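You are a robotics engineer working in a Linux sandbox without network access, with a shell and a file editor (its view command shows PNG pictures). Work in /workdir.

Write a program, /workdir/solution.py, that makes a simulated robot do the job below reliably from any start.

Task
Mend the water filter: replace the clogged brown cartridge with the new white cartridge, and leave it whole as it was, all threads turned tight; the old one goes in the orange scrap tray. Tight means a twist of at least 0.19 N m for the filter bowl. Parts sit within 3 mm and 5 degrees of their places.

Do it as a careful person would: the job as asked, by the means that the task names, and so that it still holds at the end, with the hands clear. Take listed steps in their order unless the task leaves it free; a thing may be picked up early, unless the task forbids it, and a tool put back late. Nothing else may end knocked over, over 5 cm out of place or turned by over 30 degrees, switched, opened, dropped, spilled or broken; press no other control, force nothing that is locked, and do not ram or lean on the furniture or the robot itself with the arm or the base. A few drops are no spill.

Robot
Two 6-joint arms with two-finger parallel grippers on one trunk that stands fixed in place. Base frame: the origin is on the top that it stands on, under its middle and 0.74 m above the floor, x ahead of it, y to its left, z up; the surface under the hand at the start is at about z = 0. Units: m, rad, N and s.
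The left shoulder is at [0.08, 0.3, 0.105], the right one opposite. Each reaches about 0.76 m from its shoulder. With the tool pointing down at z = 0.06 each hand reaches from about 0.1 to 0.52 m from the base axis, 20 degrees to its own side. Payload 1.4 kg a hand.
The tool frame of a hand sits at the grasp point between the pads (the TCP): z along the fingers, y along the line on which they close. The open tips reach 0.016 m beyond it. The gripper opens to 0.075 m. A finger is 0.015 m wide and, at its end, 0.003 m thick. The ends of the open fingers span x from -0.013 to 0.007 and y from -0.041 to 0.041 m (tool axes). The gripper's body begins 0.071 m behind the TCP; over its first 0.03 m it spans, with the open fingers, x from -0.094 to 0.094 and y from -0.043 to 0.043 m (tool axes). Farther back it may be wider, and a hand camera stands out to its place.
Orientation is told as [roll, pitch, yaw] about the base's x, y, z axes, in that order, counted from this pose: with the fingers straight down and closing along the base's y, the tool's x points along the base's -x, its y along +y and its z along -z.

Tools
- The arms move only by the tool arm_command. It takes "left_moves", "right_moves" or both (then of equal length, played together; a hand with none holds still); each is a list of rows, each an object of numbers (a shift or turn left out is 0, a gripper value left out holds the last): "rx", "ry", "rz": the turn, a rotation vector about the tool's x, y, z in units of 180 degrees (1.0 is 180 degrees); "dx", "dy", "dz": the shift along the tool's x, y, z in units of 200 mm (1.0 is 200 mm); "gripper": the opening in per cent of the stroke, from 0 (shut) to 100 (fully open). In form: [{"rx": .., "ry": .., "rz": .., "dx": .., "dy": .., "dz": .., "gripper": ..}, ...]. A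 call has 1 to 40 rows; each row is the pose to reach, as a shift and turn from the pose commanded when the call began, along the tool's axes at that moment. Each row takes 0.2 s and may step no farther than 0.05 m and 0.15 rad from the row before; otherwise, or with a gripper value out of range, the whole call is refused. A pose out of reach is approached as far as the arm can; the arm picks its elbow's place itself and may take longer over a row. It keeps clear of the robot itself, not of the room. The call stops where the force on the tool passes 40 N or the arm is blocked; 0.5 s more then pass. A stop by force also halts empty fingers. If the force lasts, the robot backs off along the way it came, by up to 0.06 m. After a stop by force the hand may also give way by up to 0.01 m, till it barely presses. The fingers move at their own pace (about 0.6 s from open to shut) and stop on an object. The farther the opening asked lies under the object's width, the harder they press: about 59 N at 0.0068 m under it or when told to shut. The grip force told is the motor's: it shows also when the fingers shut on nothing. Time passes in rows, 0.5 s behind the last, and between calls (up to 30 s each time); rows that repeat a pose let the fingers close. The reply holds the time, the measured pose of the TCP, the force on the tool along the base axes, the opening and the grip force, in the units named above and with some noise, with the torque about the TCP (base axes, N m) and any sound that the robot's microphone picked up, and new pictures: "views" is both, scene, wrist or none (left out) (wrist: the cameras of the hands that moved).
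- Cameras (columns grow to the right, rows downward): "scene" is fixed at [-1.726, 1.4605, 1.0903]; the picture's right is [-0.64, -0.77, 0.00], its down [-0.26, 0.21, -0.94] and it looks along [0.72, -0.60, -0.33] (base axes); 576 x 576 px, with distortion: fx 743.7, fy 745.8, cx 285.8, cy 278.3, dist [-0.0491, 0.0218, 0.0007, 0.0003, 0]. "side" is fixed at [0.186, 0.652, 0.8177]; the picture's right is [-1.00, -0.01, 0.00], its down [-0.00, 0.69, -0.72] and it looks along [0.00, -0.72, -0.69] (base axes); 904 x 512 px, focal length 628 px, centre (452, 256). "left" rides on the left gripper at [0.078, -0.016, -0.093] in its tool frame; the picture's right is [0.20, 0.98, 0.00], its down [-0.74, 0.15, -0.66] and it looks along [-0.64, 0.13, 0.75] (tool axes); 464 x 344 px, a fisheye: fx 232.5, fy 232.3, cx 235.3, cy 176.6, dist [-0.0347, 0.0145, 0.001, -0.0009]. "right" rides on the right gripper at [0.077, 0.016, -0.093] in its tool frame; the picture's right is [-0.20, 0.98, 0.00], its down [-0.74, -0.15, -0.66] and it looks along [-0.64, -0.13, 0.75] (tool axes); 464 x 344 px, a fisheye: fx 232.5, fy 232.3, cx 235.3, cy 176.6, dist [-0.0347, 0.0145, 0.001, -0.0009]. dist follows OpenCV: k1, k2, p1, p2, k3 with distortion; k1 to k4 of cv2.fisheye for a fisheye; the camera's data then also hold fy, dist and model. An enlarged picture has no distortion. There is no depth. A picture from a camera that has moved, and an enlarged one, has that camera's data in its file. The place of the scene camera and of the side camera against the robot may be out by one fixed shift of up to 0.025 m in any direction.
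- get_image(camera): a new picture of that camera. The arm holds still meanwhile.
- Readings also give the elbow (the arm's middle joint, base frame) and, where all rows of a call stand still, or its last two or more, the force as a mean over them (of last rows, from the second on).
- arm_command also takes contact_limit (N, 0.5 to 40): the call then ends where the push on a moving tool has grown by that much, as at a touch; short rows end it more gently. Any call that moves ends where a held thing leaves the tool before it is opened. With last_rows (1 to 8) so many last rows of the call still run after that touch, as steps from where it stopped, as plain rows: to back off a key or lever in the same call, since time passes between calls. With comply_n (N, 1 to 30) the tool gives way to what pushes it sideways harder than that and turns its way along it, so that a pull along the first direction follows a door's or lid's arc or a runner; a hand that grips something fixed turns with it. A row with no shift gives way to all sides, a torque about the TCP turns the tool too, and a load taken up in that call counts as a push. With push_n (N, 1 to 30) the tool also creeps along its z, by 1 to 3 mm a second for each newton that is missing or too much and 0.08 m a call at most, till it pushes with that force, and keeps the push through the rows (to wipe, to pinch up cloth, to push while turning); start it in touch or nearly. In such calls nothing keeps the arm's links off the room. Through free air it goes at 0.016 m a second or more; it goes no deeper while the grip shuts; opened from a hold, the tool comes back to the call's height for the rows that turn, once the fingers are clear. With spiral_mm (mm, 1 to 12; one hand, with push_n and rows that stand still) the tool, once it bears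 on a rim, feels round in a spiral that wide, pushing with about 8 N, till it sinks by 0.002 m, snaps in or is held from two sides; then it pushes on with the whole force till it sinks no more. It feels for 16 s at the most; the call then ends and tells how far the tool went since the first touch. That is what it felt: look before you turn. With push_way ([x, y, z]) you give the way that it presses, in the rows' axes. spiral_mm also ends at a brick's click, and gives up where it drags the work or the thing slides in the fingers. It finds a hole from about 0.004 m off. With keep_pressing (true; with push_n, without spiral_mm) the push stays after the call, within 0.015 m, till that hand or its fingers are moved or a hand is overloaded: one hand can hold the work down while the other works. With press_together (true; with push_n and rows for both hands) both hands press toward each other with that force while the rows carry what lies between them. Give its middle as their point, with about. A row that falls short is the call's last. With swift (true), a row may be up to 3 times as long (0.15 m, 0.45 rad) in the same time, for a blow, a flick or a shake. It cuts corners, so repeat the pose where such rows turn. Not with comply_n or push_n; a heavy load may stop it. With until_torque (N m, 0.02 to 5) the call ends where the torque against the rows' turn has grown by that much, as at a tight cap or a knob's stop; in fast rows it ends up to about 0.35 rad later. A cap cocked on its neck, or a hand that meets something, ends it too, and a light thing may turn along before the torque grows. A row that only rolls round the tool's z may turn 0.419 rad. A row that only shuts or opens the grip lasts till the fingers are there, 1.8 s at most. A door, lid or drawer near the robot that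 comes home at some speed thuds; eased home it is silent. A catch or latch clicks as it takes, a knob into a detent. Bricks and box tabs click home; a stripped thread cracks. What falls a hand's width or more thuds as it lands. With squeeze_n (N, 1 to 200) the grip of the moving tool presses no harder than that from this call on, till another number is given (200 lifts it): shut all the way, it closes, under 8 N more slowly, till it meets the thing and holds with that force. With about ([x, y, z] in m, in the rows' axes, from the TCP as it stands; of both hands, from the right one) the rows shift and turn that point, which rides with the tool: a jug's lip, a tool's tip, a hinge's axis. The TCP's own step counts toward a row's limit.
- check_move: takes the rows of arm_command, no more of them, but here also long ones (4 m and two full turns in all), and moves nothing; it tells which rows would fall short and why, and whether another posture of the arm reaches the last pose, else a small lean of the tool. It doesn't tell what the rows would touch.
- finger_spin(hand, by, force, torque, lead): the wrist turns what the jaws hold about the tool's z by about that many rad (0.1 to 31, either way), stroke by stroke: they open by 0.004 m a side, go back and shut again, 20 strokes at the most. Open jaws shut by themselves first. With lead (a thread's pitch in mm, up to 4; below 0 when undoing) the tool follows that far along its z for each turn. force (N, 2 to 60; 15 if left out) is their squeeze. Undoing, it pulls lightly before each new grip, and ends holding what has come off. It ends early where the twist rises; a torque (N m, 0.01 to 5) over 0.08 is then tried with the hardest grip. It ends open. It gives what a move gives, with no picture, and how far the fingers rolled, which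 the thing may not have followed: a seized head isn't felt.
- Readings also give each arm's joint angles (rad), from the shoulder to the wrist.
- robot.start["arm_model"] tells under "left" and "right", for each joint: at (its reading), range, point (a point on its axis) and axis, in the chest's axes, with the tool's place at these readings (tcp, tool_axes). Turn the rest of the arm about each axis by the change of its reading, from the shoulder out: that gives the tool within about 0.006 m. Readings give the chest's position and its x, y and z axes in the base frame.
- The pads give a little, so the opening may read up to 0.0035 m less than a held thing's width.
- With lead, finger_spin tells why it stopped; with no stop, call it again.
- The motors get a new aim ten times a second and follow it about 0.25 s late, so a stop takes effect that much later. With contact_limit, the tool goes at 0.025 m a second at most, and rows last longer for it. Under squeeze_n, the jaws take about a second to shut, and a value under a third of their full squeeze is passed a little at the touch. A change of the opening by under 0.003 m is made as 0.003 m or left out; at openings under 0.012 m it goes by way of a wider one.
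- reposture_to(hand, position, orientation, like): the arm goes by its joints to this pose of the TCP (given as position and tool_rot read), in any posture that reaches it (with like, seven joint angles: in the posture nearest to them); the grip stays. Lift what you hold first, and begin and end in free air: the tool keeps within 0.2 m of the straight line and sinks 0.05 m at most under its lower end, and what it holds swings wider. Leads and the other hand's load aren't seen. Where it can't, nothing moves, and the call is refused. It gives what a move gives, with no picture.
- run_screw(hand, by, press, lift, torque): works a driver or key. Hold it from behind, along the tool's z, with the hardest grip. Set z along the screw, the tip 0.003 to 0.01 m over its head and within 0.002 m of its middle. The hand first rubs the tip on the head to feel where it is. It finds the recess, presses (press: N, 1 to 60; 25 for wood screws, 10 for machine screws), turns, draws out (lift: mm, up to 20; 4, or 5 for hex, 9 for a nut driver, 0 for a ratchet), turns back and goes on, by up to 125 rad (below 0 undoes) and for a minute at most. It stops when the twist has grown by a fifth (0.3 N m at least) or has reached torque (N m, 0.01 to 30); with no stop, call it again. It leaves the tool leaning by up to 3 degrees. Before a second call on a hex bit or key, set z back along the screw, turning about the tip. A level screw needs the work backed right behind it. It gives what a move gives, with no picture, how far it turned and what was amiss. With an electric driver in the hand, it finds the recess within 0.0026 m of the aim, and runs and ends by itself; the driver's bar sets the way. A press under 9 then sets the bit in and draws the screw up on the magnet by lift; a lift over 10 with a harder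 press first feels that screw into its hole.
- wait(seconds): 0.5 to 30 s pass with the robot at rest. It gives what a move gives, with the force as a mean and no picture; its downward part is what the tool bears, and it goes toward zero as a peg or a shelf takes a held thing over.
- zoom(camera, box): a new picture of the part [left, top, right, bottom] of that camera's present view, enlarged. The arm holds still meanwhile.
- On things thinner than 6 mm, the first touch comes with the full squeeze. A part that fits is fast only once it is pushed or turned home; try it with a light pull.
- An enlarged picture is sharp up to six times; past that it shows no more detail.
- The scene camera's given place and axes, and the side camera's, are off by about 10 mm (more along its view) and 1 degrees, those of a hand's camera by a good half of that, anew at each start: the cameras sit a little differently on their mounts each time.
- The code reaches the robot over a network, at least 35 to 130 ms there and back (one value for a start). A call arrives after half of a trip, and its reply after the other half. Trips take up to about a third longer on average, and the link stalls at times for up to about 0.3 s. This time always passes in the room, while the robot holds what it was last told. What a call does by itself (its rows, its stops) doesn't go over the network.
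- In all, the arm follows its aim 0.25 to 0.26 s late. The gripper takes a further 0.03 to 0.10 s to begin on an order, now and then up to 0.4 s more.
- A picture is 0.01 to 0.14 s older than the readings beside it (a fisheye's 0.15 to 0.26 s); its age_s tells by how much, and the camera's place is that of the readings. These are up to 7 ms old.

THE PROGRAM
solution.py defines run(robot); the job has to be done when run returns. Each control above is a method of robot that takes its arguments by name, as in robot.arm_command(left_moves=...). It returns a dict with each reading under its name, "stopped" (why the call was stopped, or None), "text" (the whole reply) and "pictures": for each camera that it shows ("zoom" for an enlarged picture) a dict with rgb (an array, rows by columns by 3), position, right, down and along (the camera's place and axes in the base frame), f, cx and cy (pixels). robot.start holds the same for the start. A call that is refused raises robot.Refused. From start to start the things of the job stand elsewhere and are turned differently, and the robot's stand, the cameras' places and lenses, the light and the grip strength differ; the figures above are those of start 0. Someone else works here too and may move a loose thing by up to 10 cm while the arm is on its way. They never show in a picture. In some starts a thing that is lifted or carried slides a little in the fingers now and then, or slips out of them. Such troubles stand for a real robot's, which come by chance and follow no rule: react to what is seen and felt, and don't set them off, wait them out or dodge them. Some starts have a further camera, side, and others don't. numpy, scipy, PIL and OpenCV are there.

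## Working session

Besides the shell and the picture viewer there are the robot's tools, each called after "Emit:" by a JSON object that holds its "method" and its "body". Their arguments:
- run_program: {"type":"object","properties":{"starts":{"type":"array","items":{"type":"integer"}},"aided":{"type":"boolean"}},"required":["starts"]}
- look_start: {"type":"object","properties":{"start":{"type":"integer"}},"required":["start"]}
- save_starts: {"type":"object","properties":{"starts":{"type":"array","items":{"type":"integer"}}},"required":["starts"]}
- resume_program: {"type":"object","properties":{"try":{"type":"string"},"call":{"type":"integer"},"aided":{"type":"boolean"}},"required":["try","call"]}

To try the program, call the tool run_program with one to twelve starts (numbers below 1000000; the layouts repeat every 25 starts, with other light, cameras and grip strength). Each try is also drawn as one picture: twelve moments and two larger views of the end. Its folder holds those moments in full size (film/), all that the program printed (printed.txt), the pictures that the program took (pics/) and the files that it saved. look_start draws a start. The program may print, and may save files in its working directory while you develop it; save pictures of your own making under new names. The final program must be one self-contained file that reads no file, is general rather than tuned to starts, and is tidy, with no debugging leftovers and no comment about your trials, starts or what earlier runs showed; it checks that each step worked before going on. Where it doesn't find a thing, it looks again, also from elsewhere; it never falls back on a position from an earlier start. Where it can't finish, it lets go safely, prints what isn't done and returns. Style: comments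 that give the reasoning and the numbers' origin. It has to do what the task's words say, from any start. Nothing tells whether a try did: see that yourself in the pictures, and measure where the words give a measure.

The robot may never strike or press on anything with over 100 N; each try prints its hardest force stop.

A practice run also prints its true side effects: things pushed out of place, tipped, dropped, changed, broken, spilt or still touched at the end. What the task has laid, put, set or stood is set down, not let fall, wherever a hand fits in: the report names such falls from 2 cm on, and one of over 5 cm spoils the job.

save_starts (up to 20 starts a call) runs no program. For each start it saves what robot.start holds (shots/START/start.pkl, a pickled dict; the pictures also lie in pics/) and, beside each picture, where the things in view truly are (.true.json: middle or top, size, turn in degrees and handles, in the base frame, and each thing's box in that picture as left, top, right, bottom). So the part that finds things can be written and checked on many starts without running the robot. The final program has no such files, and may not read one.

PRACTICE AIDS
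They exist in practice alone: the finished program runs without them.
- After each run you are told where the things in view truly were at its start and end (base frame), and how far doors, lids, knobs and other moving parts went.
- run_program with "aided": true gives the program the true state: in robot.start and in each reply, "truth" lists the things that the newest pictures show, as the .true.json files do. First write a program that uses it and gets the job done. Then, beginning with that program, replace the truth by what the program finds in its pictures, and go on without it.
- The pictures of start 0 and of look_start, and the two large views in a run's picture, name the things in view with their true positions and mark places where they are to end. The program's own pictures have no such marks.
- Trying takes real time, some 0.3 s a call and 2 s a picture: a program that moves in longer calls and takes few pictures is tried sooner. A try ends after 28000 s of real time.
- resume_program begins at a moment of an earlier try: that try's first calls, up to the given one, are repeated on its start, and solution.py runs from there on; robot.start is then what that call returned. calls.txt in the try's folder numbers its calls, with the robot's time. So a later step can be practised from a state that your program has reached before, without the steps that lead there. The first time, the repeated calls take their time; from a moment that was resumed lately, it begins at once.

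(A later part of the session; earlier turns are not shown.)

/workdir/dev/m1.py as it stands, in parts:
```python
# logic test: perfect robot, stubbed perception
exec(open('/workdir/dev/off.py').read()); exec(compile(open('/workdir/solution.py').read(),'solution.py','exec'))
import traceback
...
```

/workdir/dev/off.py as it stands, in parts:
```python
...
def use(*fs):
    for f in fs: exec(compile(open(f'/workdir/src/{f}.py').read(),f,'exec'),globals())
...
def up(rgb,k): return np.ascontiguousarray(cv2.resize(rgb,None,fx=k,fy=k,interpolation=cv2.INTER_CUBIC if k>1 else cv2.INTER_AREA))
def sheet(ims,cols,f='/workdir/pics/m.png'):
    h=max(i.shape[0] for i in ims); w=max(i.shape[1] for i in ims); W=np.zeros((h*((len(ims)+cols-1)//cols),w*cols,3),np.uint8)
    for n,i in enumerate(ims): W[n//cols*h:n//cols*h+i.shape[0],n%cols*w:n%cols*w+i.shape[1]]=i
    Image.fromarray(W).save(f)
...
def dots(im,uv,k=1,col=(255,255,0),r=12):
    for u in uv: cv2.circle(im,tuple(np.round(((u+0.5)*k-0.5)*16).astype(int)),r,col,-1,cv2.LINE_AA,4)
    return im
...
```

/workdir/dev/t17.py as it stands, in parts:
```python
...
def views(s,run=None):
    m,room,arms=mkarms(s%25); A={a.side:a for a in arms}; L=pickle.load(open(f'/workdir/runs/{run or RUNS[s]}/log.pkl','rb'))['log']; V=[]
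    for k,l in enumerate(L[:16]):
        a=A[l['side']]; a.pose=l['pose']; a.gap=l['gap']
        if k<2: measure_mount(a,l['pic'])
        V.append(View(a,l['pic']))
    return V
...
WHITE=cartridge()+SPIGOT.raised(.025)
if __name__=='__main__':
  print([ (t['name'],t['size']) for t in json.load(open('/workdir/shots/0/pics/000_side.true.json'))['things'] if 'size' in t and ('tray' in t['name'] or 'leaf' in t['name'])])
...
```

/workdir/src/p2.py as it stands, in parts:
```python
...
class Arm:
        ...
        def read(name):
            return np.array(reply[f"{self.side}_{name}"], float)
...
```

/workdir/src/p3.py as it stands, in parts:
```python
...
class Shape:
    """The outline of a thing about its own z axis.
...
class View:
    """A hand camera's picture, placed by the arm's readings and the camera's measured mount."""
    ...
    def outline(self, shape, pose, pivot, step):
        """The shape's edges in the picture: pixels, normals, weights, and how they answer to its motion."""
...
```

Emit:
{"method": "run_program", "body": {"starts": [6,4], "aided": true}}

```text
start 6: the program ran to its end; ended at 137 s after 65 calls; force stops 0; side effects: none; picture: runs/022_start6/film.png
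truly, at the start (base frame, m): white cartridge middle [0.07, -0.084, 0.016], turned 20.0 degrees; mesh screen middle [0.165, 0.03, 0.076], turned -90.0 degrees; resin cartridge middle [0.165, 0.03, 0.093], turned -90.0 degrees; mesh screen middle [0.165, 0.03, 0.111], turned -90.0 degrees; carbon cartridge middle [0.165, 0.03, 0.128], turned -90.0 degrees; top strainer middle [0.165, 0.03, 0.146], turned -90.0 degrees; filter bowl middle [0.165, 0.03, 0.107], turned -90.0 degrees; clogged brown cartridge middle [0.165, 0.03, 0.058], turned -90.0 degrees; orange scrap tray top [0.249, -0.182, 0.004], turned 90.0 degrees; orange scrap tray middle [0.249, -0.182, 0.014], turned 90.0 degrees; filter leaflet middle [0.503, -0.001, 0.133], turned -94.0 degrees
truly, at the end (base frame, m): white cartridge middle [0.07, -0.084, 0.016], turned 20.0 degrees; mesh screen middle [0.165, 0.03, 0.076], turned -90.0 degrees; resin cartridge middle [0.165, 0.03, 0.093], turned -90.0 degrees; mesh screen middle [0.165, 0.03, 0.111], turned -90.0 degrees; carbon cartridge middle [0.165, 0.03, 0.128], turned -90.0 degrees; top strainer middle [0.165, 0.03, 0.146], turned -90.0 degrees; filter bowl middle [0.165, 0.03, 0.107], turned -90.0 degrees; clogged brown cartridge middle [0.165, 0.03, 0.058], turned -90.0 degrees; orange scrap tray top [0.249, -0.182, 0.004], turned 90.0 degrees
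Trying again, since the filter wasn't in sight.

start 4: the program ran to its end; ended at 658 s after 576 calls; force stops 1, the hardest at 41 N; side effects: wf screen0 is still touched; picture: runs/022_start4/film.png
truly, at the start (base frame, m): white cartridge middle [0.139, -0.047, 0.016], turned 175.0 degrees; mesh screen middle [0.165, 0.13, 0.076], turned -90.0 degrees; resin cartridge middle [0.165, 0.13, 0.093], turned -90.0 degrees; mesh screen middle [0.165, 0.13, 0.111], turned -90.0 degrees; carbon cartridge middle [0.165, 0.13, 0.128], turned -90.0 degrees; top strainer middle [0.165, 0.13, 0.146], turned -90.0 degrees; filter bowl middle [0.165, 0.13, 0.107], turned -90.0 degrees; clogged brown cartridge middle [0.165, 0.13, 0.058], turned -90.0 degrees; orange scrap tray top [0.274, -0.156, 0.004], turned -119.0 degrees; filter leaflet middle [0.489, 0.22, 0.133], turned -89.0 degrees; orange scrap tray middle [0.274, -0.156, 0.014], turned -119.0 degrees
truly, at the end (base frame, m): white cartridge middle [0.227, 0.52, 0.307], turned -57.0 degrees; mesh screen middle [0.22, 0.511, 0.321], turned 16.0 degrees; resin cartridge middle [0.438, -0.313, 0.016], turned -169.0 degrees; mesh screen middle [0.438, -0.313, 0.034], turned -169.0 degrees; carbon cartridge middle [0.438, -0.312, 0.051], turned -169.0 degrees; top strainer middle [0.438, -0.312, 0.069], turned -169.0 degrees; filter bowl middle [0.486, -0.119, 0.073], turned -79.0 degrees; clogged brown cartridge middle [0.273, -0.153, 0.02], turned 63.0 degrees; orange scrap tray top [0.274, -0.156, 0.004], turned -119.0 degrees
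Trying again, since the left hand stays 0.0064 m off its place at the white cartridge.
```

```bash
cd /workdir && cat runs/022_start6/dev.txt | cut -c1-200 | tail -42 | head -24; echo; grep -n "STEP\|END" runs/022_start4/dev.txt; sed -n '/> unscrew/,$p' runs/022_start4/dev.txt | head -48 | cut -c1-220
```

```text
  18   39.3   . l n38   p [209.8 513.2 332.9] aim-p [-0.7 -0.2 -2.9] [-1.0 0.3 0.5] F [-0.1  0.1  0.3] T [60.0 -30.0 -20.0] gap 75.1
  21   43.9   NOTE None ["left joints allow a turn about the tool's z of: [2.094, -2.094]"]
  21   43.9   . l n18   p [212.1 514.6 333.5] aim-p [-3.0 -1.6 -3.5] [-0.3 1.0 0.2] F [-0.9  0.2 -1.2] T [-10.0 -80.0 -60.0] gap 75.1
  23   49.2   NOTE None ["right joints allow a turn about the tool's z of: [0.349, -3.84]"]
  23   49.2   . r n22   p [320.7 -303.4 332.5] aim-p [-0.7 3.4 -2.5] [0.2 0.7 0.7] F [1.  0.6 1.8] T [-10.0 -60.0 -60.0] gap 75.1
  26   53.5   NOTE None ["right joints allow a turn about the tool's z of: [0.349, -3.84]"]
  26   53.5   . r n16   p [212.1 -86.5 333.1] aim-p [-3.0 -0.5 -3.1] [-0.4 0.5 0.7] F [0.2 0.9 1.7] T [20.0 -50.0 -30.0] gap 75.1
  29   62.4   NOTE None ["right joints allow a turn about the tool's z of: [3.84, -0.349]"]
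  29   62.4   . r n38   p [210.5 -86.3 333.0] aim-p [-1.4 -0.7 -3.0] [-1.1 0.1 0.8] F [-0.6  1.6  2.1] T [100.0 -20.0 -70.0] gap 75.1
  32   67.1   NOTE None ["right joints allow a turn about the tool's z of: [3.84, -0.349]"]
  32   67.1   . r n17   p [321.3 -300.7 333.3] aim-p [-1.3 0.7 -3.3] [-0.5 0.9 0.4] F [-1.9  0.1 -0.6] T [60.0 -70.0 -40.0] gap 75.1
  35   71.5   NOTE None ["right joints allow a turn about the tool's z of: [3.84, -0.349]"]
  35   71.5   . r n17   p [208.9 -515.6 332.1] aim-p [0.2 2.6 -2.1] [0.3 0.6 0.6] F [ 0.6 -0.7  1.6] T [-40.0 -40.0 -30.0] gap 75.1
  38   80.6   NOTE None ["right joints allow a turn about the tool's z of: [0.349, -3.84]"]
  38   80.6   . r n39   p [210.5 -514.0 334.1] aim-p [-1.4 1.0 -4.1] [0.2 0.6 0.1] F [-0.1 -0.8  2.7] T [-60.0 -30.0 40.0] gap 75.1
  41   85.5   NOTE None ["right joints allow a turn about the tool's z of: [2.094, -2.094]"]
  41   85.5   . r n19   p [211.4 -514.2 331.9] aim-p [-2.3 1.2 -1.9] [0.1 1.1 0.2] F [-0.3 -0.8  1.9] T [-50.0 -70.0 10.0] gap 75.1
  41   85.5  STEP ['bas+bro+low+res+upp+car+str+bow', 'whi'] [None, None]
  41   85.5  > unscrew
  42   95.7   NOTE None ["left joints allow a turn about the tool's z of: [2.094, -2.094]"]
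  42   95.7   . l n1 g100 {'squeeze_n': 200} p [211.4 514.1 332.3] aim-p [-2.3 -1.1 -2.3] [-0.2 0.6 0.1] F [-0.5 -0.7 -0.4] T [0.0 -80.0 30.0] gap 75.1
  44  101.8   NOTE None ["left joints allow a turn about the tool's z of: [1.047, -3.316]"]
  44  101.8   . l n26   p [181.8 63.6 230.7] aim-p [-1.9 0.0 -0.7] [-0.2 0.7 -0.7] F [1.7 0.2 1.1] T [-20.0 -70.0 30.0] gap 75.1
  45  101.8   LOOK l tray(249 -182 14 t0) whit(70 -84 16 t0) brow(165 30 58 t0) mesh(165 30 76 t0) resi(165 30 93 t0) bowl(165 30 107 t0 y-90) mesh(165 30 111 t0) carb(165 30 128 t0) top (165 30 146 t

33:  41   85.9  STEP ['bas+bro+low+res+upp+car+str+bow', 'whi'] [None, None]
683: 354  407.4  STEP ['bas+bro+low+res+upp+car+str+bow', 'whi'] [None, None]
818: 403  454.9  STEP ['bas+bro+low+res+upp+car+str', 'whi'] [None, 'bow']
868: 426  481.2  STEP ['bas+bro+low+res+upp+car+str', 'whi', 'bow'] [None, None]
929: 449  505.1  STEP ['bas+bro+low', 'whi', 'bow'] [None, 'res+upp+car+str']
981: 473  531.7  STEP ['bas+bro+low', 'whi', 'bow', 'res+upp+car+str'] [None, None]
1028: 494  556.3  STEP ['bas', 'whi', 'bow', 'res+upp+car+str'] ['bro+low', None]
1102: 526  588.9  STEP ['bas', 'whi', 'bow', 'res+upp+car+str'] ['low', 'bro']
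1137: 542  612.9  STEP ['bas', 'whi', 'bow', 'res+upp+car+str'] ['low', None]
1233: 576  658.2  END real 771 cpu 35
  41   85.9  > unscrew
  42   96.1   NOTE None ["left joints allow a turn about the tool's z of: [2.094, -2.094]"]
  42   96.1   . l n1 g100 {'squeeze_n': 200} p [210.6 513.8 330.7] aim-p [-1.5 -0.8 -0.7] [0.1 0.8 0.2] F [-0.5  0.2 -0.1] T [10.0 -70.0 -30.0] gap 74.9
  44  101.7   NOTE None ["left joints allow a turn about the tool's z of: [1.396, -1.745]"]
  44  101.7   . l n24   p [158.9 159.7 232.7] aim-p [-0.6 2.8 -2.7] [0.6 0.6 0.8] F [1.7 0.8 2.2] T [-50.0 -40.0 -80.0] gap 74.9
  45  101.7   LOOK l tray(274 -156 14 t0) whit(139 -47 16 t0) brow(165 130 58 t0) mesh(165 130 76 t0) resi(165 130 93 t0) bowl(165 130 107 t0 y-90) mesh(165 130 111 t0) carb(165 130 128 t0) top (165 130 146 t0)
  45  101.7   fit 0.51 L0.75 at [177.2 115.7 1.5] moved [17.2 -6.9 1.5] lean [-3.0 0.6] <- find
  45  101.7   > close_in left filter   0.0600
  46  103.1    NOTE None ["left joints allow a turn about the tool's z of: [1.396, -2.443]"]
  46  103.1    . l n3   p [163.5 159.3 230.7] aim-p [2.1 -0.5 -1.5] [0.2 -0.5 0.7] F [0.7 0.1 0.3] T [30.0 40.0 -70.0] gap 74.9
  47  103.1    LOOK l tray(274 -156 14 t0) whit(139 -47 16 t0) brow(165 130 58 t0) mesh(165 130 76 t0) resi(165 130 93 t0) bowl(165 130 107 t0 y-90) mesh(165 130 111 t0) carb(165 130 128 t0) top (165 130 146 t0)
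  47  103.1    fit 0.52 L0.72 at [179.8 115.1 2.1] moved [2.5 -0.7 0.6] lean [-3.3 0.6] <- follow
  48  105.1    NOTE None ["left joints allow a turn about the tool's z of: [1.396, -3.142]"]
  48  105.1    . l n6   p [167.2 132.4 198.5] aim-p [1.9 0.7 -0.6] [-0.1 -0.2 0.6] F [1.  1.2 2.3] T [50.0 30.0 -70.0] gap 74.9
  49  105.1    LOOK l tray(274 -156 14 t0) whit(139 -47 16 t0) brow(165 130 58 t0) mesh(165 130 76 t0) resi(165 130 93 t0) bowl(165 130 107 t0 y-90) mesh(165 130 111 t0) carb(165 130 128 t0) top (165 130 146 t0)
  49  105.1    fit 0.60 L0.66 at [178.3 113.5 2.8] moved [-1.5 -1.6 0.7] lean [-3.5 1.1] <- follow
  50  106.3    NOTE None ["left joints allow a turn about the tool's z of: [1.571, -3.142]"]
  50  106.3    . l n2   p [165.2 133.2 199.5] aim-p [-0.2 1.1 -0.5] [-0.2 0.5 0.5] F [ 1.2 -1.2  0.7] T [-10.0 -20.0 -10.0] gap 74.9
  51  106.3    LOOK l tray(274 -156 14 t0) whit(139 -47 16 t0) brow(165 130 58 t0) mesh(165 130 76 t0) resi(165 130 93 t0) bowl(165 130 107 t0 y-90) mesh(165 130 111 t0) carb(165 130 128 t0) top (165 130 146 t0)
  51  106.3    fit 0.57 L0.65 at [177.0 114.0 2.9] moved [-1.3 0.5 0.1] lean [-3.4 1.0] <- follow
  52  108.0    NOTE None ["left joints allow a turn about the tool's z of: [1.571, -2.967]"]
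  52  108.0    . l n4   p [165.1 121.1 183.7] aim-p [2.8 0.0 -0.5] [-0.2 -0.3 0.9] F [0.2 1.  1.9] T [50.0 70.0 -50.0] gap 74.9
  53  108.0    LOOK l tray(274 -156 14 t0) whit(139 -47 16 t0) brow(165 130 58 t0) mesh(165 130 76 t0) resi(165 130 93 t0) bowl(165 130 107 t0 y-90) mesh(165 130 111 t0) carb(165 130 128 t0) top (165 130 146 t0)
  53  108.0    fit 0.60 L0.63 at [176.5 113.7 2.9] moved [-0.5 -0.3 0.0] lean [-3.3 1.0] <- follow
  54  109.3    NOTE None ["left joints allow a turn about the tool's z of: [1.571, -2.967]"]
  54  109.3    . l n2   p [165.6 122.0 183.4] aim-p [2.1 -0.1 0.1] [-0.2 -0.5 -0.2] F [ 0.7 -0.2  2.4] T [40.0 60.0 30.0] gap 74.9
  55  109.3    LOOK l tray(274 -156 14 t0) whit(139 -47 16 t0) brow(165 130 58 t0) mesh(165 130 76 t0) resi(165 130 93 t0) bowl(165 130 107 t0 y-90) mesh(165 130 111 t0) carb(165 130 128 t0) top (165 130 146 t0)
  55  109.3    fit 0.58 L0.63 at [176.4 114.8 3.0] moved [-0.1 1.1 0.1] lean [-3.3 1.1] <- follow
  56  111.8   NOTE None ["left joints allow a turn about the tool's z of: [1.571, -2.967]"]
  56  111.8   . l n1 g0 {'squeeze_n': 30} p [166.2 121.0 184.1] aim-p [1.5 0.9 -0.6] [0.4 -0.4 -0.2] F [-4.5  1.3  0.1] T [-90.0 -450.0 210.0] gap 33.9
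  57  113.8   NOTE None ["left joints allow a turn about the tool's z of: [2.793, -1.745]"]
  57  113.8   . l n7   p [163.5 121.4 184.5] aim-p [1.0 0.6 -1.0] [-0.2 0.5 2.8] F [-3.   1.8  2.1] T [240.0 -260.0 -100.0] gap 34.3
  58  114.7   NOTE None ["left joints allow a turn about the tool's z of: [2.793, -1.92]"]
  58  114.7   . l n1   p [162.7 121.0 185.3] aim-p [0.8 0.4 -0.8] [0.4 0.0 -0.3] F [ 0.8  0.8 -0.2] T [-80.0 -10.0 70.0] gap 33.9
  59  115.7   NOTE None ["left joints allow a turn about the tool's z of: [2.793, -1.92]"]
  59  115.7   . l n1 g72 {'squeeze_n': 200} p [164.9 123.0 185.7] aim-p [-1.4 -1.6 -1.2] [-0.1 0.8 -0.4] F [0.9 1.6 2.9] T [-10.0 60.0 -50.0] gap 53.8
  60  117.5   NOTE None ["left joints allow a turn about the tool's z of: [1.571, -2.967]"]
  60  117.5   . l n6   p [172.6 120.8 185.8] aim-p [-6.3 1.4 -1.2] [0.6 0.8 -2.6] F [-0.7 -0.7 -2.2] T [-10.0 -10.0 80.0] gap 53.8
  61  117.5   LOOK l tray(274 -156 14 t0) whit(139 -47 16 t0) brow(165 130 58 t0) mesh(165 130 76 t0) resi(165 130 93 t0) bowl(165 130 107 t0 y-50) mesh(165 130 111 t0) carb(165 130 128 t0) top (165 130 146 t0)
  61  117.5   fit 0.56 L0.55 at [175.1 114.3 3.2] moved [-1.3 -0.4 0.2] lean [-3.4 1.1] <- follow
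  62  118.7   NOTE None ["left joints allow a turn about the tool's z of: [1.571, -2.967]"]
  62  118.7   . l n2   p [161.5 123.8 184.7] aim-p [-2.8 0.5 -1.0] [0.5 0.8 -0.7] F [-0.5 -0.2 -1.7] T [0.0 -30.0 80.0] gap 54.2
  63  118.7   LOOK l tray(274 -156 14 t0) whit(139 -47 16 t0) brow(165 130 58 t0) mesh(165 130 76 t0) resi(165 130 93 t0) bowl(165 130 107 t0 y-50) mesh(165 130 111 t0) carb(165 130 128 t0) top (165 130 146 t0)
  63  118.7   fit 0.58 L0.64 at [174.8 114.0 3.4] moved [-0.3 -0.3 0.2] lean [-3.1 1.1] <- follow
  64  120.0   NOTE None ["left joints allow a turn about the tool's z of: [1.571, -2.967]"]
  64  120.0   . l n2   p [162.5 123.8 184.2] aim-p [1.3 -3.6 1.3] [-0.5 0.1 0.0] F [-2.3  1.6  0.5] T [80.0 -40.0 50.0] gap 53.8
  65  120.0   LOOK l tray(274 -156 14 t0) whit(139 -47 16 t0) brow(165 130 58 t0) mesh(165 130 76 t0) resi(165 130 93 t0) bowl(165 130 107 t0 y-50) mesh(165 130 111 t0) carb(165 130 128 t0) top (165 130 146 t0)
  65  120.0   fit 0.59 L0.64 at [176.9 114.7 3.2] moved [2.1 0.6 -0.2] lean [-3.1 1.0] <- follow
```

View /workdir/runs/022_start4/film.png

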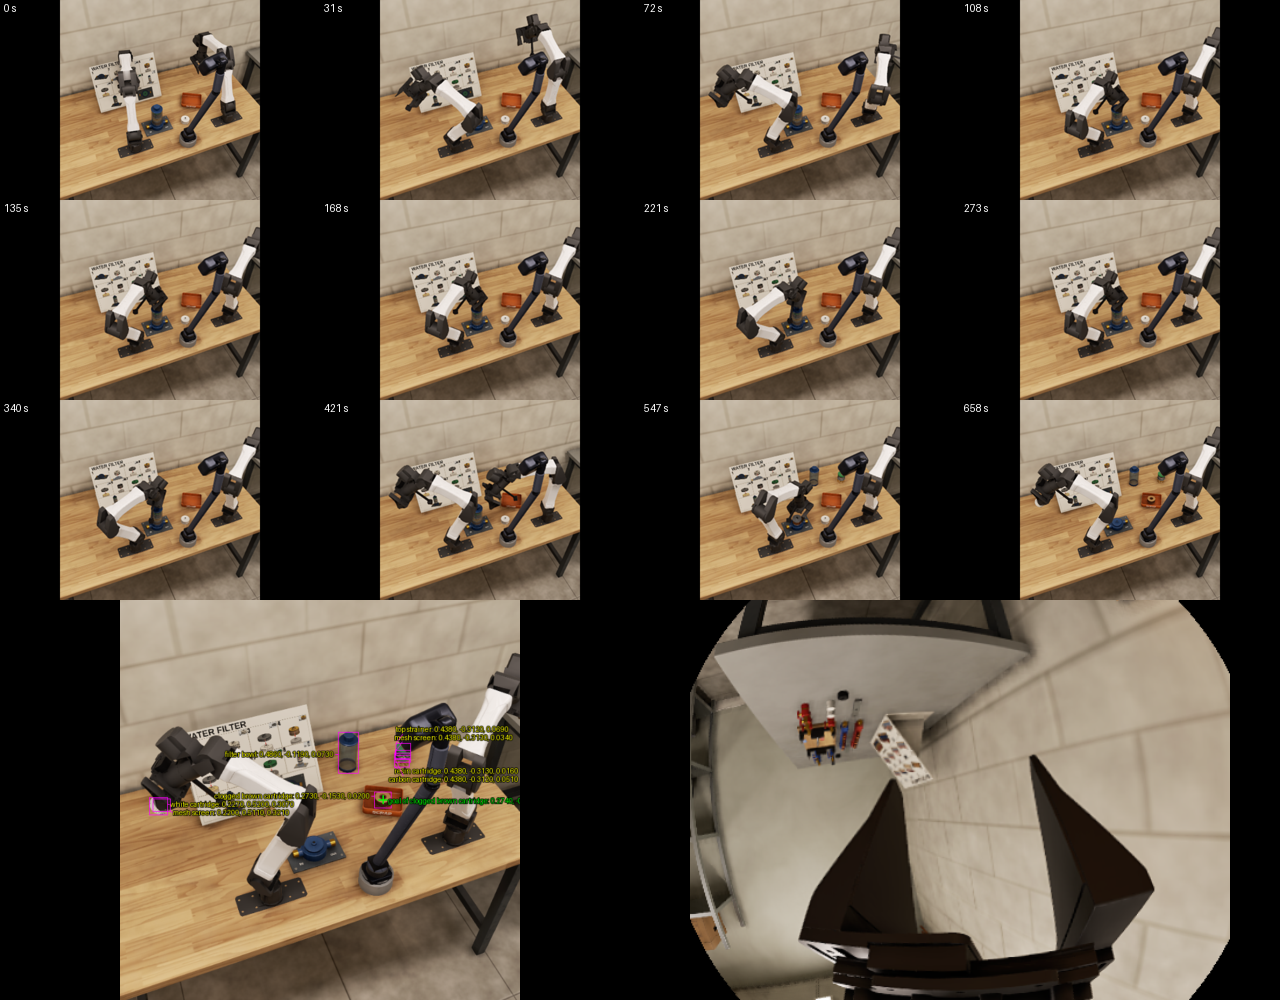

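```bash
cd /workdir && cat > dev/l.sh <<'EOF'
#!/bin/sh
# l.sh run from to
awk -v a=$2 -v b=$3 '$1>=a && $1<=b' /workdir/runs/$1*/dev.txt | grep -v 'NOTE None \["[a-z]* joints allow[^"]*"\]$' | sed 's/  */ /g' | cut -c1-${4:-200}
EOF
chmod +x dev/l.sh; dev/l.sh 022_start4 542 576 | grep -v LOOK; dev/l.sh 022_start6 44 47
```

```text
 542 612.9 . r n8 p [264.8 -159.5 93.8] aim-p [0.6 -0.1 0.6] [-0.1 -0.1 0.4] F [-0.1 0.3 -1.9] T [30.0 10.0 -30.0] gap 65.9
 542 612.9 STEP ['bas', 'whi', 'bow', 'res+upp+car+str'] ['low', None]
 542 612.9 > stack left white cartridge -1.1932
 544 618.1 . r n22 p [210.9 -514.9 332.5] aim-p [-1.8 1.9 -2.5] [0.3 0.6 0.1] F [ 0.2 -0.1 -2.7] T [-30.0 -100.0 40.0] gap 65.9
 546 626.0 . l n35 p [135.2 -41.7 91.4] aim-p [0.1 -1.9 -1.2] [0.2 -0.3 0.6] F [0.1 1.5 1.5] T [60.0 60.0 -30.0] gap 53.4
 547 626.0 fit 0.68 L0.24 at [137.7 -44.1 71.2] moved [0.0 0.2 0.2] lean [-2.3 1.6] <- measure_load
 547 626.0 fit 0.63 L0.24 at [137.9 -44.5 70.8] moved [0.2 -0.2 -0.1] lean [-2.6 2.5] <- measure_load
 547 626.0 fit 0.82 L0.19 at [136.0 -60.0 3.2] moved [-1.6 -13.9 3.2] lean [-1.4 2.0] <- find
 547 626.0 > centre left white cartridge 0.0700 0.0030
 548 627.4 . l n3 p [131.4 -53.6 91.5] aim-p [-1.9 -1.4 0.5] [0.0 0.5 0.3] F [-0.7 5.7 -1.4] T [-40.0 -90.0 -60.0] gap 53.4
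 549 627.4 fit 0.73 L0.24 at [133.4 -55.7 71.1] moved [0.0 -0.0 -0.1] lean [-1.4 1.6] <- measure_load
 549 627.4 fit 0.73 L0.24 at [133.6 -56.0 70.9] moved [0.2 -0.4 -0.4] lean [-1.8 2.3] <- measure_load
 549 627.4 fit 0.88 L0.22 at [133.8 -60.1 2.9] moved [-2.2 -0.1 -0.3] lean [-1.3 2.3] <- follow
 549 627.4 > centre left white cartridge 0.0370 0.0010
 550 629.3 . l n5 p [129.8 -55.6 59.7] aim-p [-0.9 -4.1 -0.4] [-0.5 0.5 0.1] F [ 0.4 -2.1 0.4] T [40.0 10.0 -40.0] gap 53.4
 551 629.3 fit 0.69 L0.24 at [131.4 -57.5 38.9] moved [-0.3 0.2 -0.1] lean [-1.0 2.2] <- measure_load
 551 629.3 fit 0.68 L0.24 at [131.3 -57.3 39.2] moved [-0.4 0.4 0.1] lean [-0.9 1.9] <- measure_load
 551 629.3 fit 0.94 L0.17 at [133.1 -59.2 3.0] moved [-0.7 0.9 0.1] lean [-0.9 2.2] <- follow
 552 630.6 . l n2 p [131.4 -55.7 59.4] aim-p [-1.3 -1.0 0.2] [0.3 0.6 -0.2] F [ 0. 0.6 -0.1] T [-30.0 -50.0 30.0] gap 53.4
 553 630.6 fit 0.68 L0.24 at [133.1 -57.7 39.4] moved [-0.1 0.1 0.1] lean [-0.8 2.2] <- measure_load
 553 630.6 fit 0.68 L0.24 at [132.9 -57.4 39.7] moved [-0.3 0.4 0.4] lean [-0.7 2.0] <- measure_load
 553 630.6 fit 0.87 L0.16 at [135.1 -59.7 4.5] moved [2.0 -0.4 1.5] lean [-0.8 2.2] <- follow
 554 631.8 . l n2 p [132.4 -55.4 61.1] aim-p [-0.2 -0.7 -0.2] [0.2 0.5 -0.6] F [-1.9 4.1 -1.2] T [-10.0 10.0 40.0] gap 53.4
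 555 631.8 fit 0.70 L0.24 at [134.1 -57.5 41.0] moved [-0.1 0.0 0.0] lean [-0.7 1.9] <- measure_load
 555 631.8 fit 0.70 L0.24 at [134.1 -57.5 41.1] moved [-0.1 0.0 0.1] lean [-0.7 1.8] <- measure_load
 555 631.8 fit 0.87 L0.17 at [135.2 -58.8 5.0] moved [0.2 0.8 0.5] lean [-0.7 2.1] <- follow
 556 633.0 . l n2 p [133.1 -55.9 62.5] aim-p [0.0 -1.5 1.3] [-0.4 0.4 -0.6] F [ 0.4 -1.7 -1.5] T [-10.0 10.0 20.0] gap 53.4
 557 633.0 fit 0.71 L0.24 at [134.6 -57.9 42.5] moved [0.1 0.0 0.0] lean [-0.6 2.0] <- measure_load
 557 633.0 fit 0.73 L0.24 at [134.6 -57.8 42.7] moved [-0.0 0.2 0.3] lean [-0.4 1.7] <- measure_load
 557 633.0 fit 0.82 L0.17 at [134.4 -59.0 5.8] moved [-0.8 -0.1 0.8] lean [-0.6 2.0] <- follow
 558 635.7 . l n9 p [132.4 -56.0 50.7] aim-p [-0.9 -1.9 -2.4] [-0.3 0.5 -0.3] F [-0.6 0.5 4.5] T [10.0 0.0 30.0] gap 53.4
 558 635.7 > press left
 559 637.0 . l n1 g0 {'squeeze_n': 200} p [133.6 -55.7 50.9] aim-p [-2.1 -2.2 -2.6] [-0.1 0.4 -0.4] F [-0.5 -2.2 6.1] T [10.0 -30.0 40.0] gap 53.0
 560 640.7 . l n15 {'push_n': 28, 'push_way': [0.17202186844704556, -0.01912795743713992, 0.9849074058104442]} p [133.1 -53.4 40.6] aim-p [-1.6 -4.5 7.7] [-0.3 0.3 -0.2] F [-1.1 0.1 27.9] T [240.0 -14
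 561 641.9 NOTE stopped in row 2 (left hand): the force on the tool passed its limit at 41 N (the readings are from after the stop); the commanded pose is now the measured one ["left joints allow a tu
 561 641.9 . l n2 p [133.8 -55.7 44.3] aim-p [0.0 0.0 0.0] [0.0 0.0 0.0] F [-0.8 0.9 14.7] T [130.0 -100.0 0.0] gap 53.0
 562 641.9 fit 0.82 L0.24 at [136.0 -59.1 24.2] moved [0.5 -0.7 -0.1] lean [-0.5 3.1] <- measure_load
 562 641.9 fit 0.84 L0.24 at [135.9 -58.9 24.5] moved [0.3 -0.4 0.2] lean [-0.3 2.4] <- measure_load
 562 641.9 fit 0.53 L0.18 at [134.5 -57.1 5.2] moved [0.0 1.9 -0.7] lean [-0.6 2.0] <- follow
 563 643.4 NOTE None ["left joints allow a turn about the tool's z of: [1.571, -1.92]", 'stops so far: 1, the hardest at 41 N']
 563 643.4 . l n3 p [132.3 -51.9 56.9] aim-p [0.8 -1.7 6.8] [-0.9 -0.2 0.1] F [ 0. 2.3 -1.5] T [-10.0 40.0 0.0] gap 53.0
 564 643.4 fit 0.80 L0.24 at [134.3 -54.6 36.4] moved [0.0 0.0 -0.0] lean [-0.2 1.5] <- measure_load
 564 643.4 fit 0.81 L0.24 at [134.2 -54.3 36.7] moved [-0.1 0.3 0.3] lean [-0.1 1.1] <- measure_load
 564 643.4 fit 0.65 L0.10 at [135.9 -57.2 7.5] moved [1.4 -0.0 2.3] lean [-0.6 1.9] <- follow
 564 643.4 > centre left white cartridge 0.0370 0.0006
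 565 644.6 NOTE None ["left joints allow a turn about the tool's z of: [2.269, -1.92]", 'stops so far: 1, the hardest at 41 N']
 565 644.6 . l n2 p [133.5 -51.3 62.7] aim-p [1.7 -2.0 7.8] [-1.1 -0.6 0.6] F [ 0.3 -0.7 -0.7] T [-80.0 30.0 -60.0] gap 53.0
 566 644.6 fit 0.79 L0.24 at [135.7 -54.0 42.6] moved [-0.1 0.1 0.1] lean [-0.5 1.0] <- measure_load
 566 644.6 fit 0.83 L0.24 at [135.6 -53.8 42.9] moved [-0.2 0.3 0.4] lean [-0.4 0.7] <- measure_load
 566 644.6 fit 0.72 L0.12 at [137.4 -58.8 10.8] moved [1.5 -1.6 3.3] lean [-0.5 1.7] <- follow
 567 645.8 NOTE None ["left joints allow a turn about the tool's z of: [2.269, -1.92]", 'stops so far: 1, the hardest at 41 N']
 567 645.8 . l n2 p [135.0 -52.4 65.4] aim-p [0.0 -2.6 8.2] [-0.9 -0.1 -0.6] F [-1.2 2.3 -3.2] T [-40.0 -30.0 30.0] gap 53.0
 568 645.8 fit 0.84 L0.24 at [137.2 -55.1 45.6] moved [-0.0 0.0 0.1] lean [-0.3 1.1] <- measure_load
 568 645.8 fit 0.85 L0.24 at [137.1 -54.9 45.8] moved [-0.2 0.3 0.3] lean [-0.2 0.8] <- measure_load
 568 645.8 fit 0.67 L0.12 at [139.0 -60.0 13.4] moved [1.6 -1.2 2.7] lean [-0.3 1.6] <- follow
 569 647.1 NOTE None ["left joints allow a turn about the tool's z of: [2.269, -1.92]", 'stops so far: 1, the hardest at 41 N']
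 569 647.1 . l n2 p [137.7 -54.7 69.8] aim-p [-0.8 -1.8 6.6] [-0.9 0.2 -0.8] F [-1.5 4.1 -1.9] T [-60.0 -90.0 60.0] gap 53.0
 570 647.1 fit 0.84 L0.24 at [139.8 -57.5 50.0] moved [0.0 0.0 0.1] lean [-0.5 1.3] <- measure_load
 570 647.1 fit 0.83 L0.24 at [139.7 -57.3 50.2] moved [-0.1 0.2 0.2] lean [-0.4 1.1] <- measure_load
 570 647.1 fit 0.67 L0.12 at [141.8 -62.6 17.3] moved [2.7 -2.6 3.9] lean [-0.2 1.5] <- follow
 571 648.3 NOTE None ["left joints allow a turn about the tool's z of: [2.269, -1.92]", 'stops so far: 1, the hardest at 41 N']
 571 648.3 . l n2 p [140.3 -57.0 72.3] aim-p [-0.8 -2.0 6.1] [-1.0 0.2 -0.8] F [-1.6 4.8 -1.7] T [-50.0 -10.0 30.0] gap 53.0
 572 648.3 fit 0.80 L0.24 at [142.7 -59.7 52.3] moved [0.1 0.1 0.2] lean [-0.6 0.9] <- measure_load
 572 648.3 fit 0.82 L0.24 at [142.7 -59.8 52.3] moved [0.1 -0.0 0.2] lean [-0.7 1.1] <- measure_load
 572 648.3 fit 0.65 L0.12 at [144.8 -63.5 20.6] moved [3.0 -0.9 3.3] lean [-0.1 1.3] <- follow
 573 649.6 NOTE None ["left joints allow a turn about the tool's z of: [2.269, -1.92]", 'stops so far: 1, the hardest at 41 N']
 573 649.6 . l n2 p [142.7 -58.2 74.9] aim-p [-0.6 -1.3 6.5] [-0.7 0.4 -0.8] F [-1.4 5. -2. ] T [-40.0 10.0 10.0] gap 53.0
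 574 649.6 fit 0.73 L0.24 at [144.6 -60.6 55.2] moved [0.0 0.0 0.2] lean [-0.5 0.9] <- measure_load
 574 649.6 fit 0.82 L0.24 at [144.7 -60.8 55.1] moved [0.1 -0.2 -0.0] lean [-0.6 1.2] <- measure_load
 574 649.6 fit 0.67 L0.12 at [146.4 -64.3 23.6] moved [1.6 -0.8 3.0] lean [-0.1 1.1] <- follow
 574 649.6 ! TROUBLE the left hand stays 0.0064 m off its place at the white cartridge
 574 649.6 ! TROUBLE the left hand stays 0.0064 m off its place at the white cartridge
 576 658.2 NOTE None ["left joints allow a turn about the tool's z of: [2.094, -2.094]", 'stops so far: 1, the hardest at 41 N']
 576 658.2 . l n37 p [210.5 510.2 334.9] aim-p [-1.4 2.8 -4.9] [-1.3 0.2 0.0] F [0.9 0.1 0.5] T [30.0 -50.0 20.0] gap 53.0
 576 658.2 END real 771 cpu 35
 44 101.8 . l n26 p [181.8 63.6 230.7] aim-p [-1.9 0.0 -0.7] [-0.2 0.7 -0.7] F [1.7 0.2 1.1] T [-20.0 -70.0 30.0] gap 75.1
 45 101.8 LOOK l tray(249 -182 14 t0) whit(70 -84 16 t0) brow(165 30 58 t0) mesh(165 30 76 t0) resi(165 30 93 t0) bowl(165 30 107 t0 y-90) mesh(165 30 111 t0) carb(165 30 128 t0) top (165 30 146 t0)
 45 101.8 fit 0.48 L0.59 at [171.0 19.2 -0.5] moved [7.4 -8.0 -0.5] lean [-1.5 1.0] <- find
 45 101.8 > seek filter
 47 109.3 . l n32 p [318.0 297.9 329.4] aim-p [2.0 2.1 0.6] [-0.1 -0.6 0.8] F [0.6 0.5 2.6] T [-20.0 50.0 -40.0] gap 75.1
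```

```bash
cd /workdir && cat > dev/v.py <<'EOF'
# v.py run n1 n2 ... : overlays of the fits in these pictures
exec(open('/workdir/dev/off.py').read()); use('p1','p2','p3','p4','p5')
def load(run):
    return pickle.load(open(glob.glob(f'/workdir/runs/{run}*/views.pkl')[0],'rb'))
class FA: pass
def mkview(r):
    a=FA(); a.gap=r['gap']; a.camera=r['camera']; a.given_camera=r['given']; a.table_tint=r['tint']; return View(a,r['pic'])
if __name__=='__main__':
    R={r['n']:r for r in load(sys.argv[1])}; ims=[]; k=float(__import__('os').environ.get('K',1.4))
    for n in sys.argv[2:]:
        n,_,w=n.partition(':'); r=R[min(R,key=lambda m:abs(m-int(n)))]; v=mkview(r); im=up(v.rgb,k); F=r['fits']
        if w: F=[F[int(i)] for i in w.split(',') if i!='x']
        for i,f in enumerate(F):
            v.screens=[(Shape(**s),p) for s,p in f[5]]; dots(im,v.outline(Shape(**f[0]),f[2],np.zeros(3),.003)[0],k,[(255,255,0),(255,0,255),(0,255,255),(255,0,0)][i%4],10)
        cv2.putText(im,'%d %s'%(r['n'],' '.join('%.2f'%f[3] for f in F)),(5,20),0,.6,(0,255,0),2); ims.append(im)
    sheet(ims,3 if len(ims)>4 else 2)
EOF
python3 dev/v.py 022_start4 546 550 554 558 562 574
```

```text
(no output)
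```

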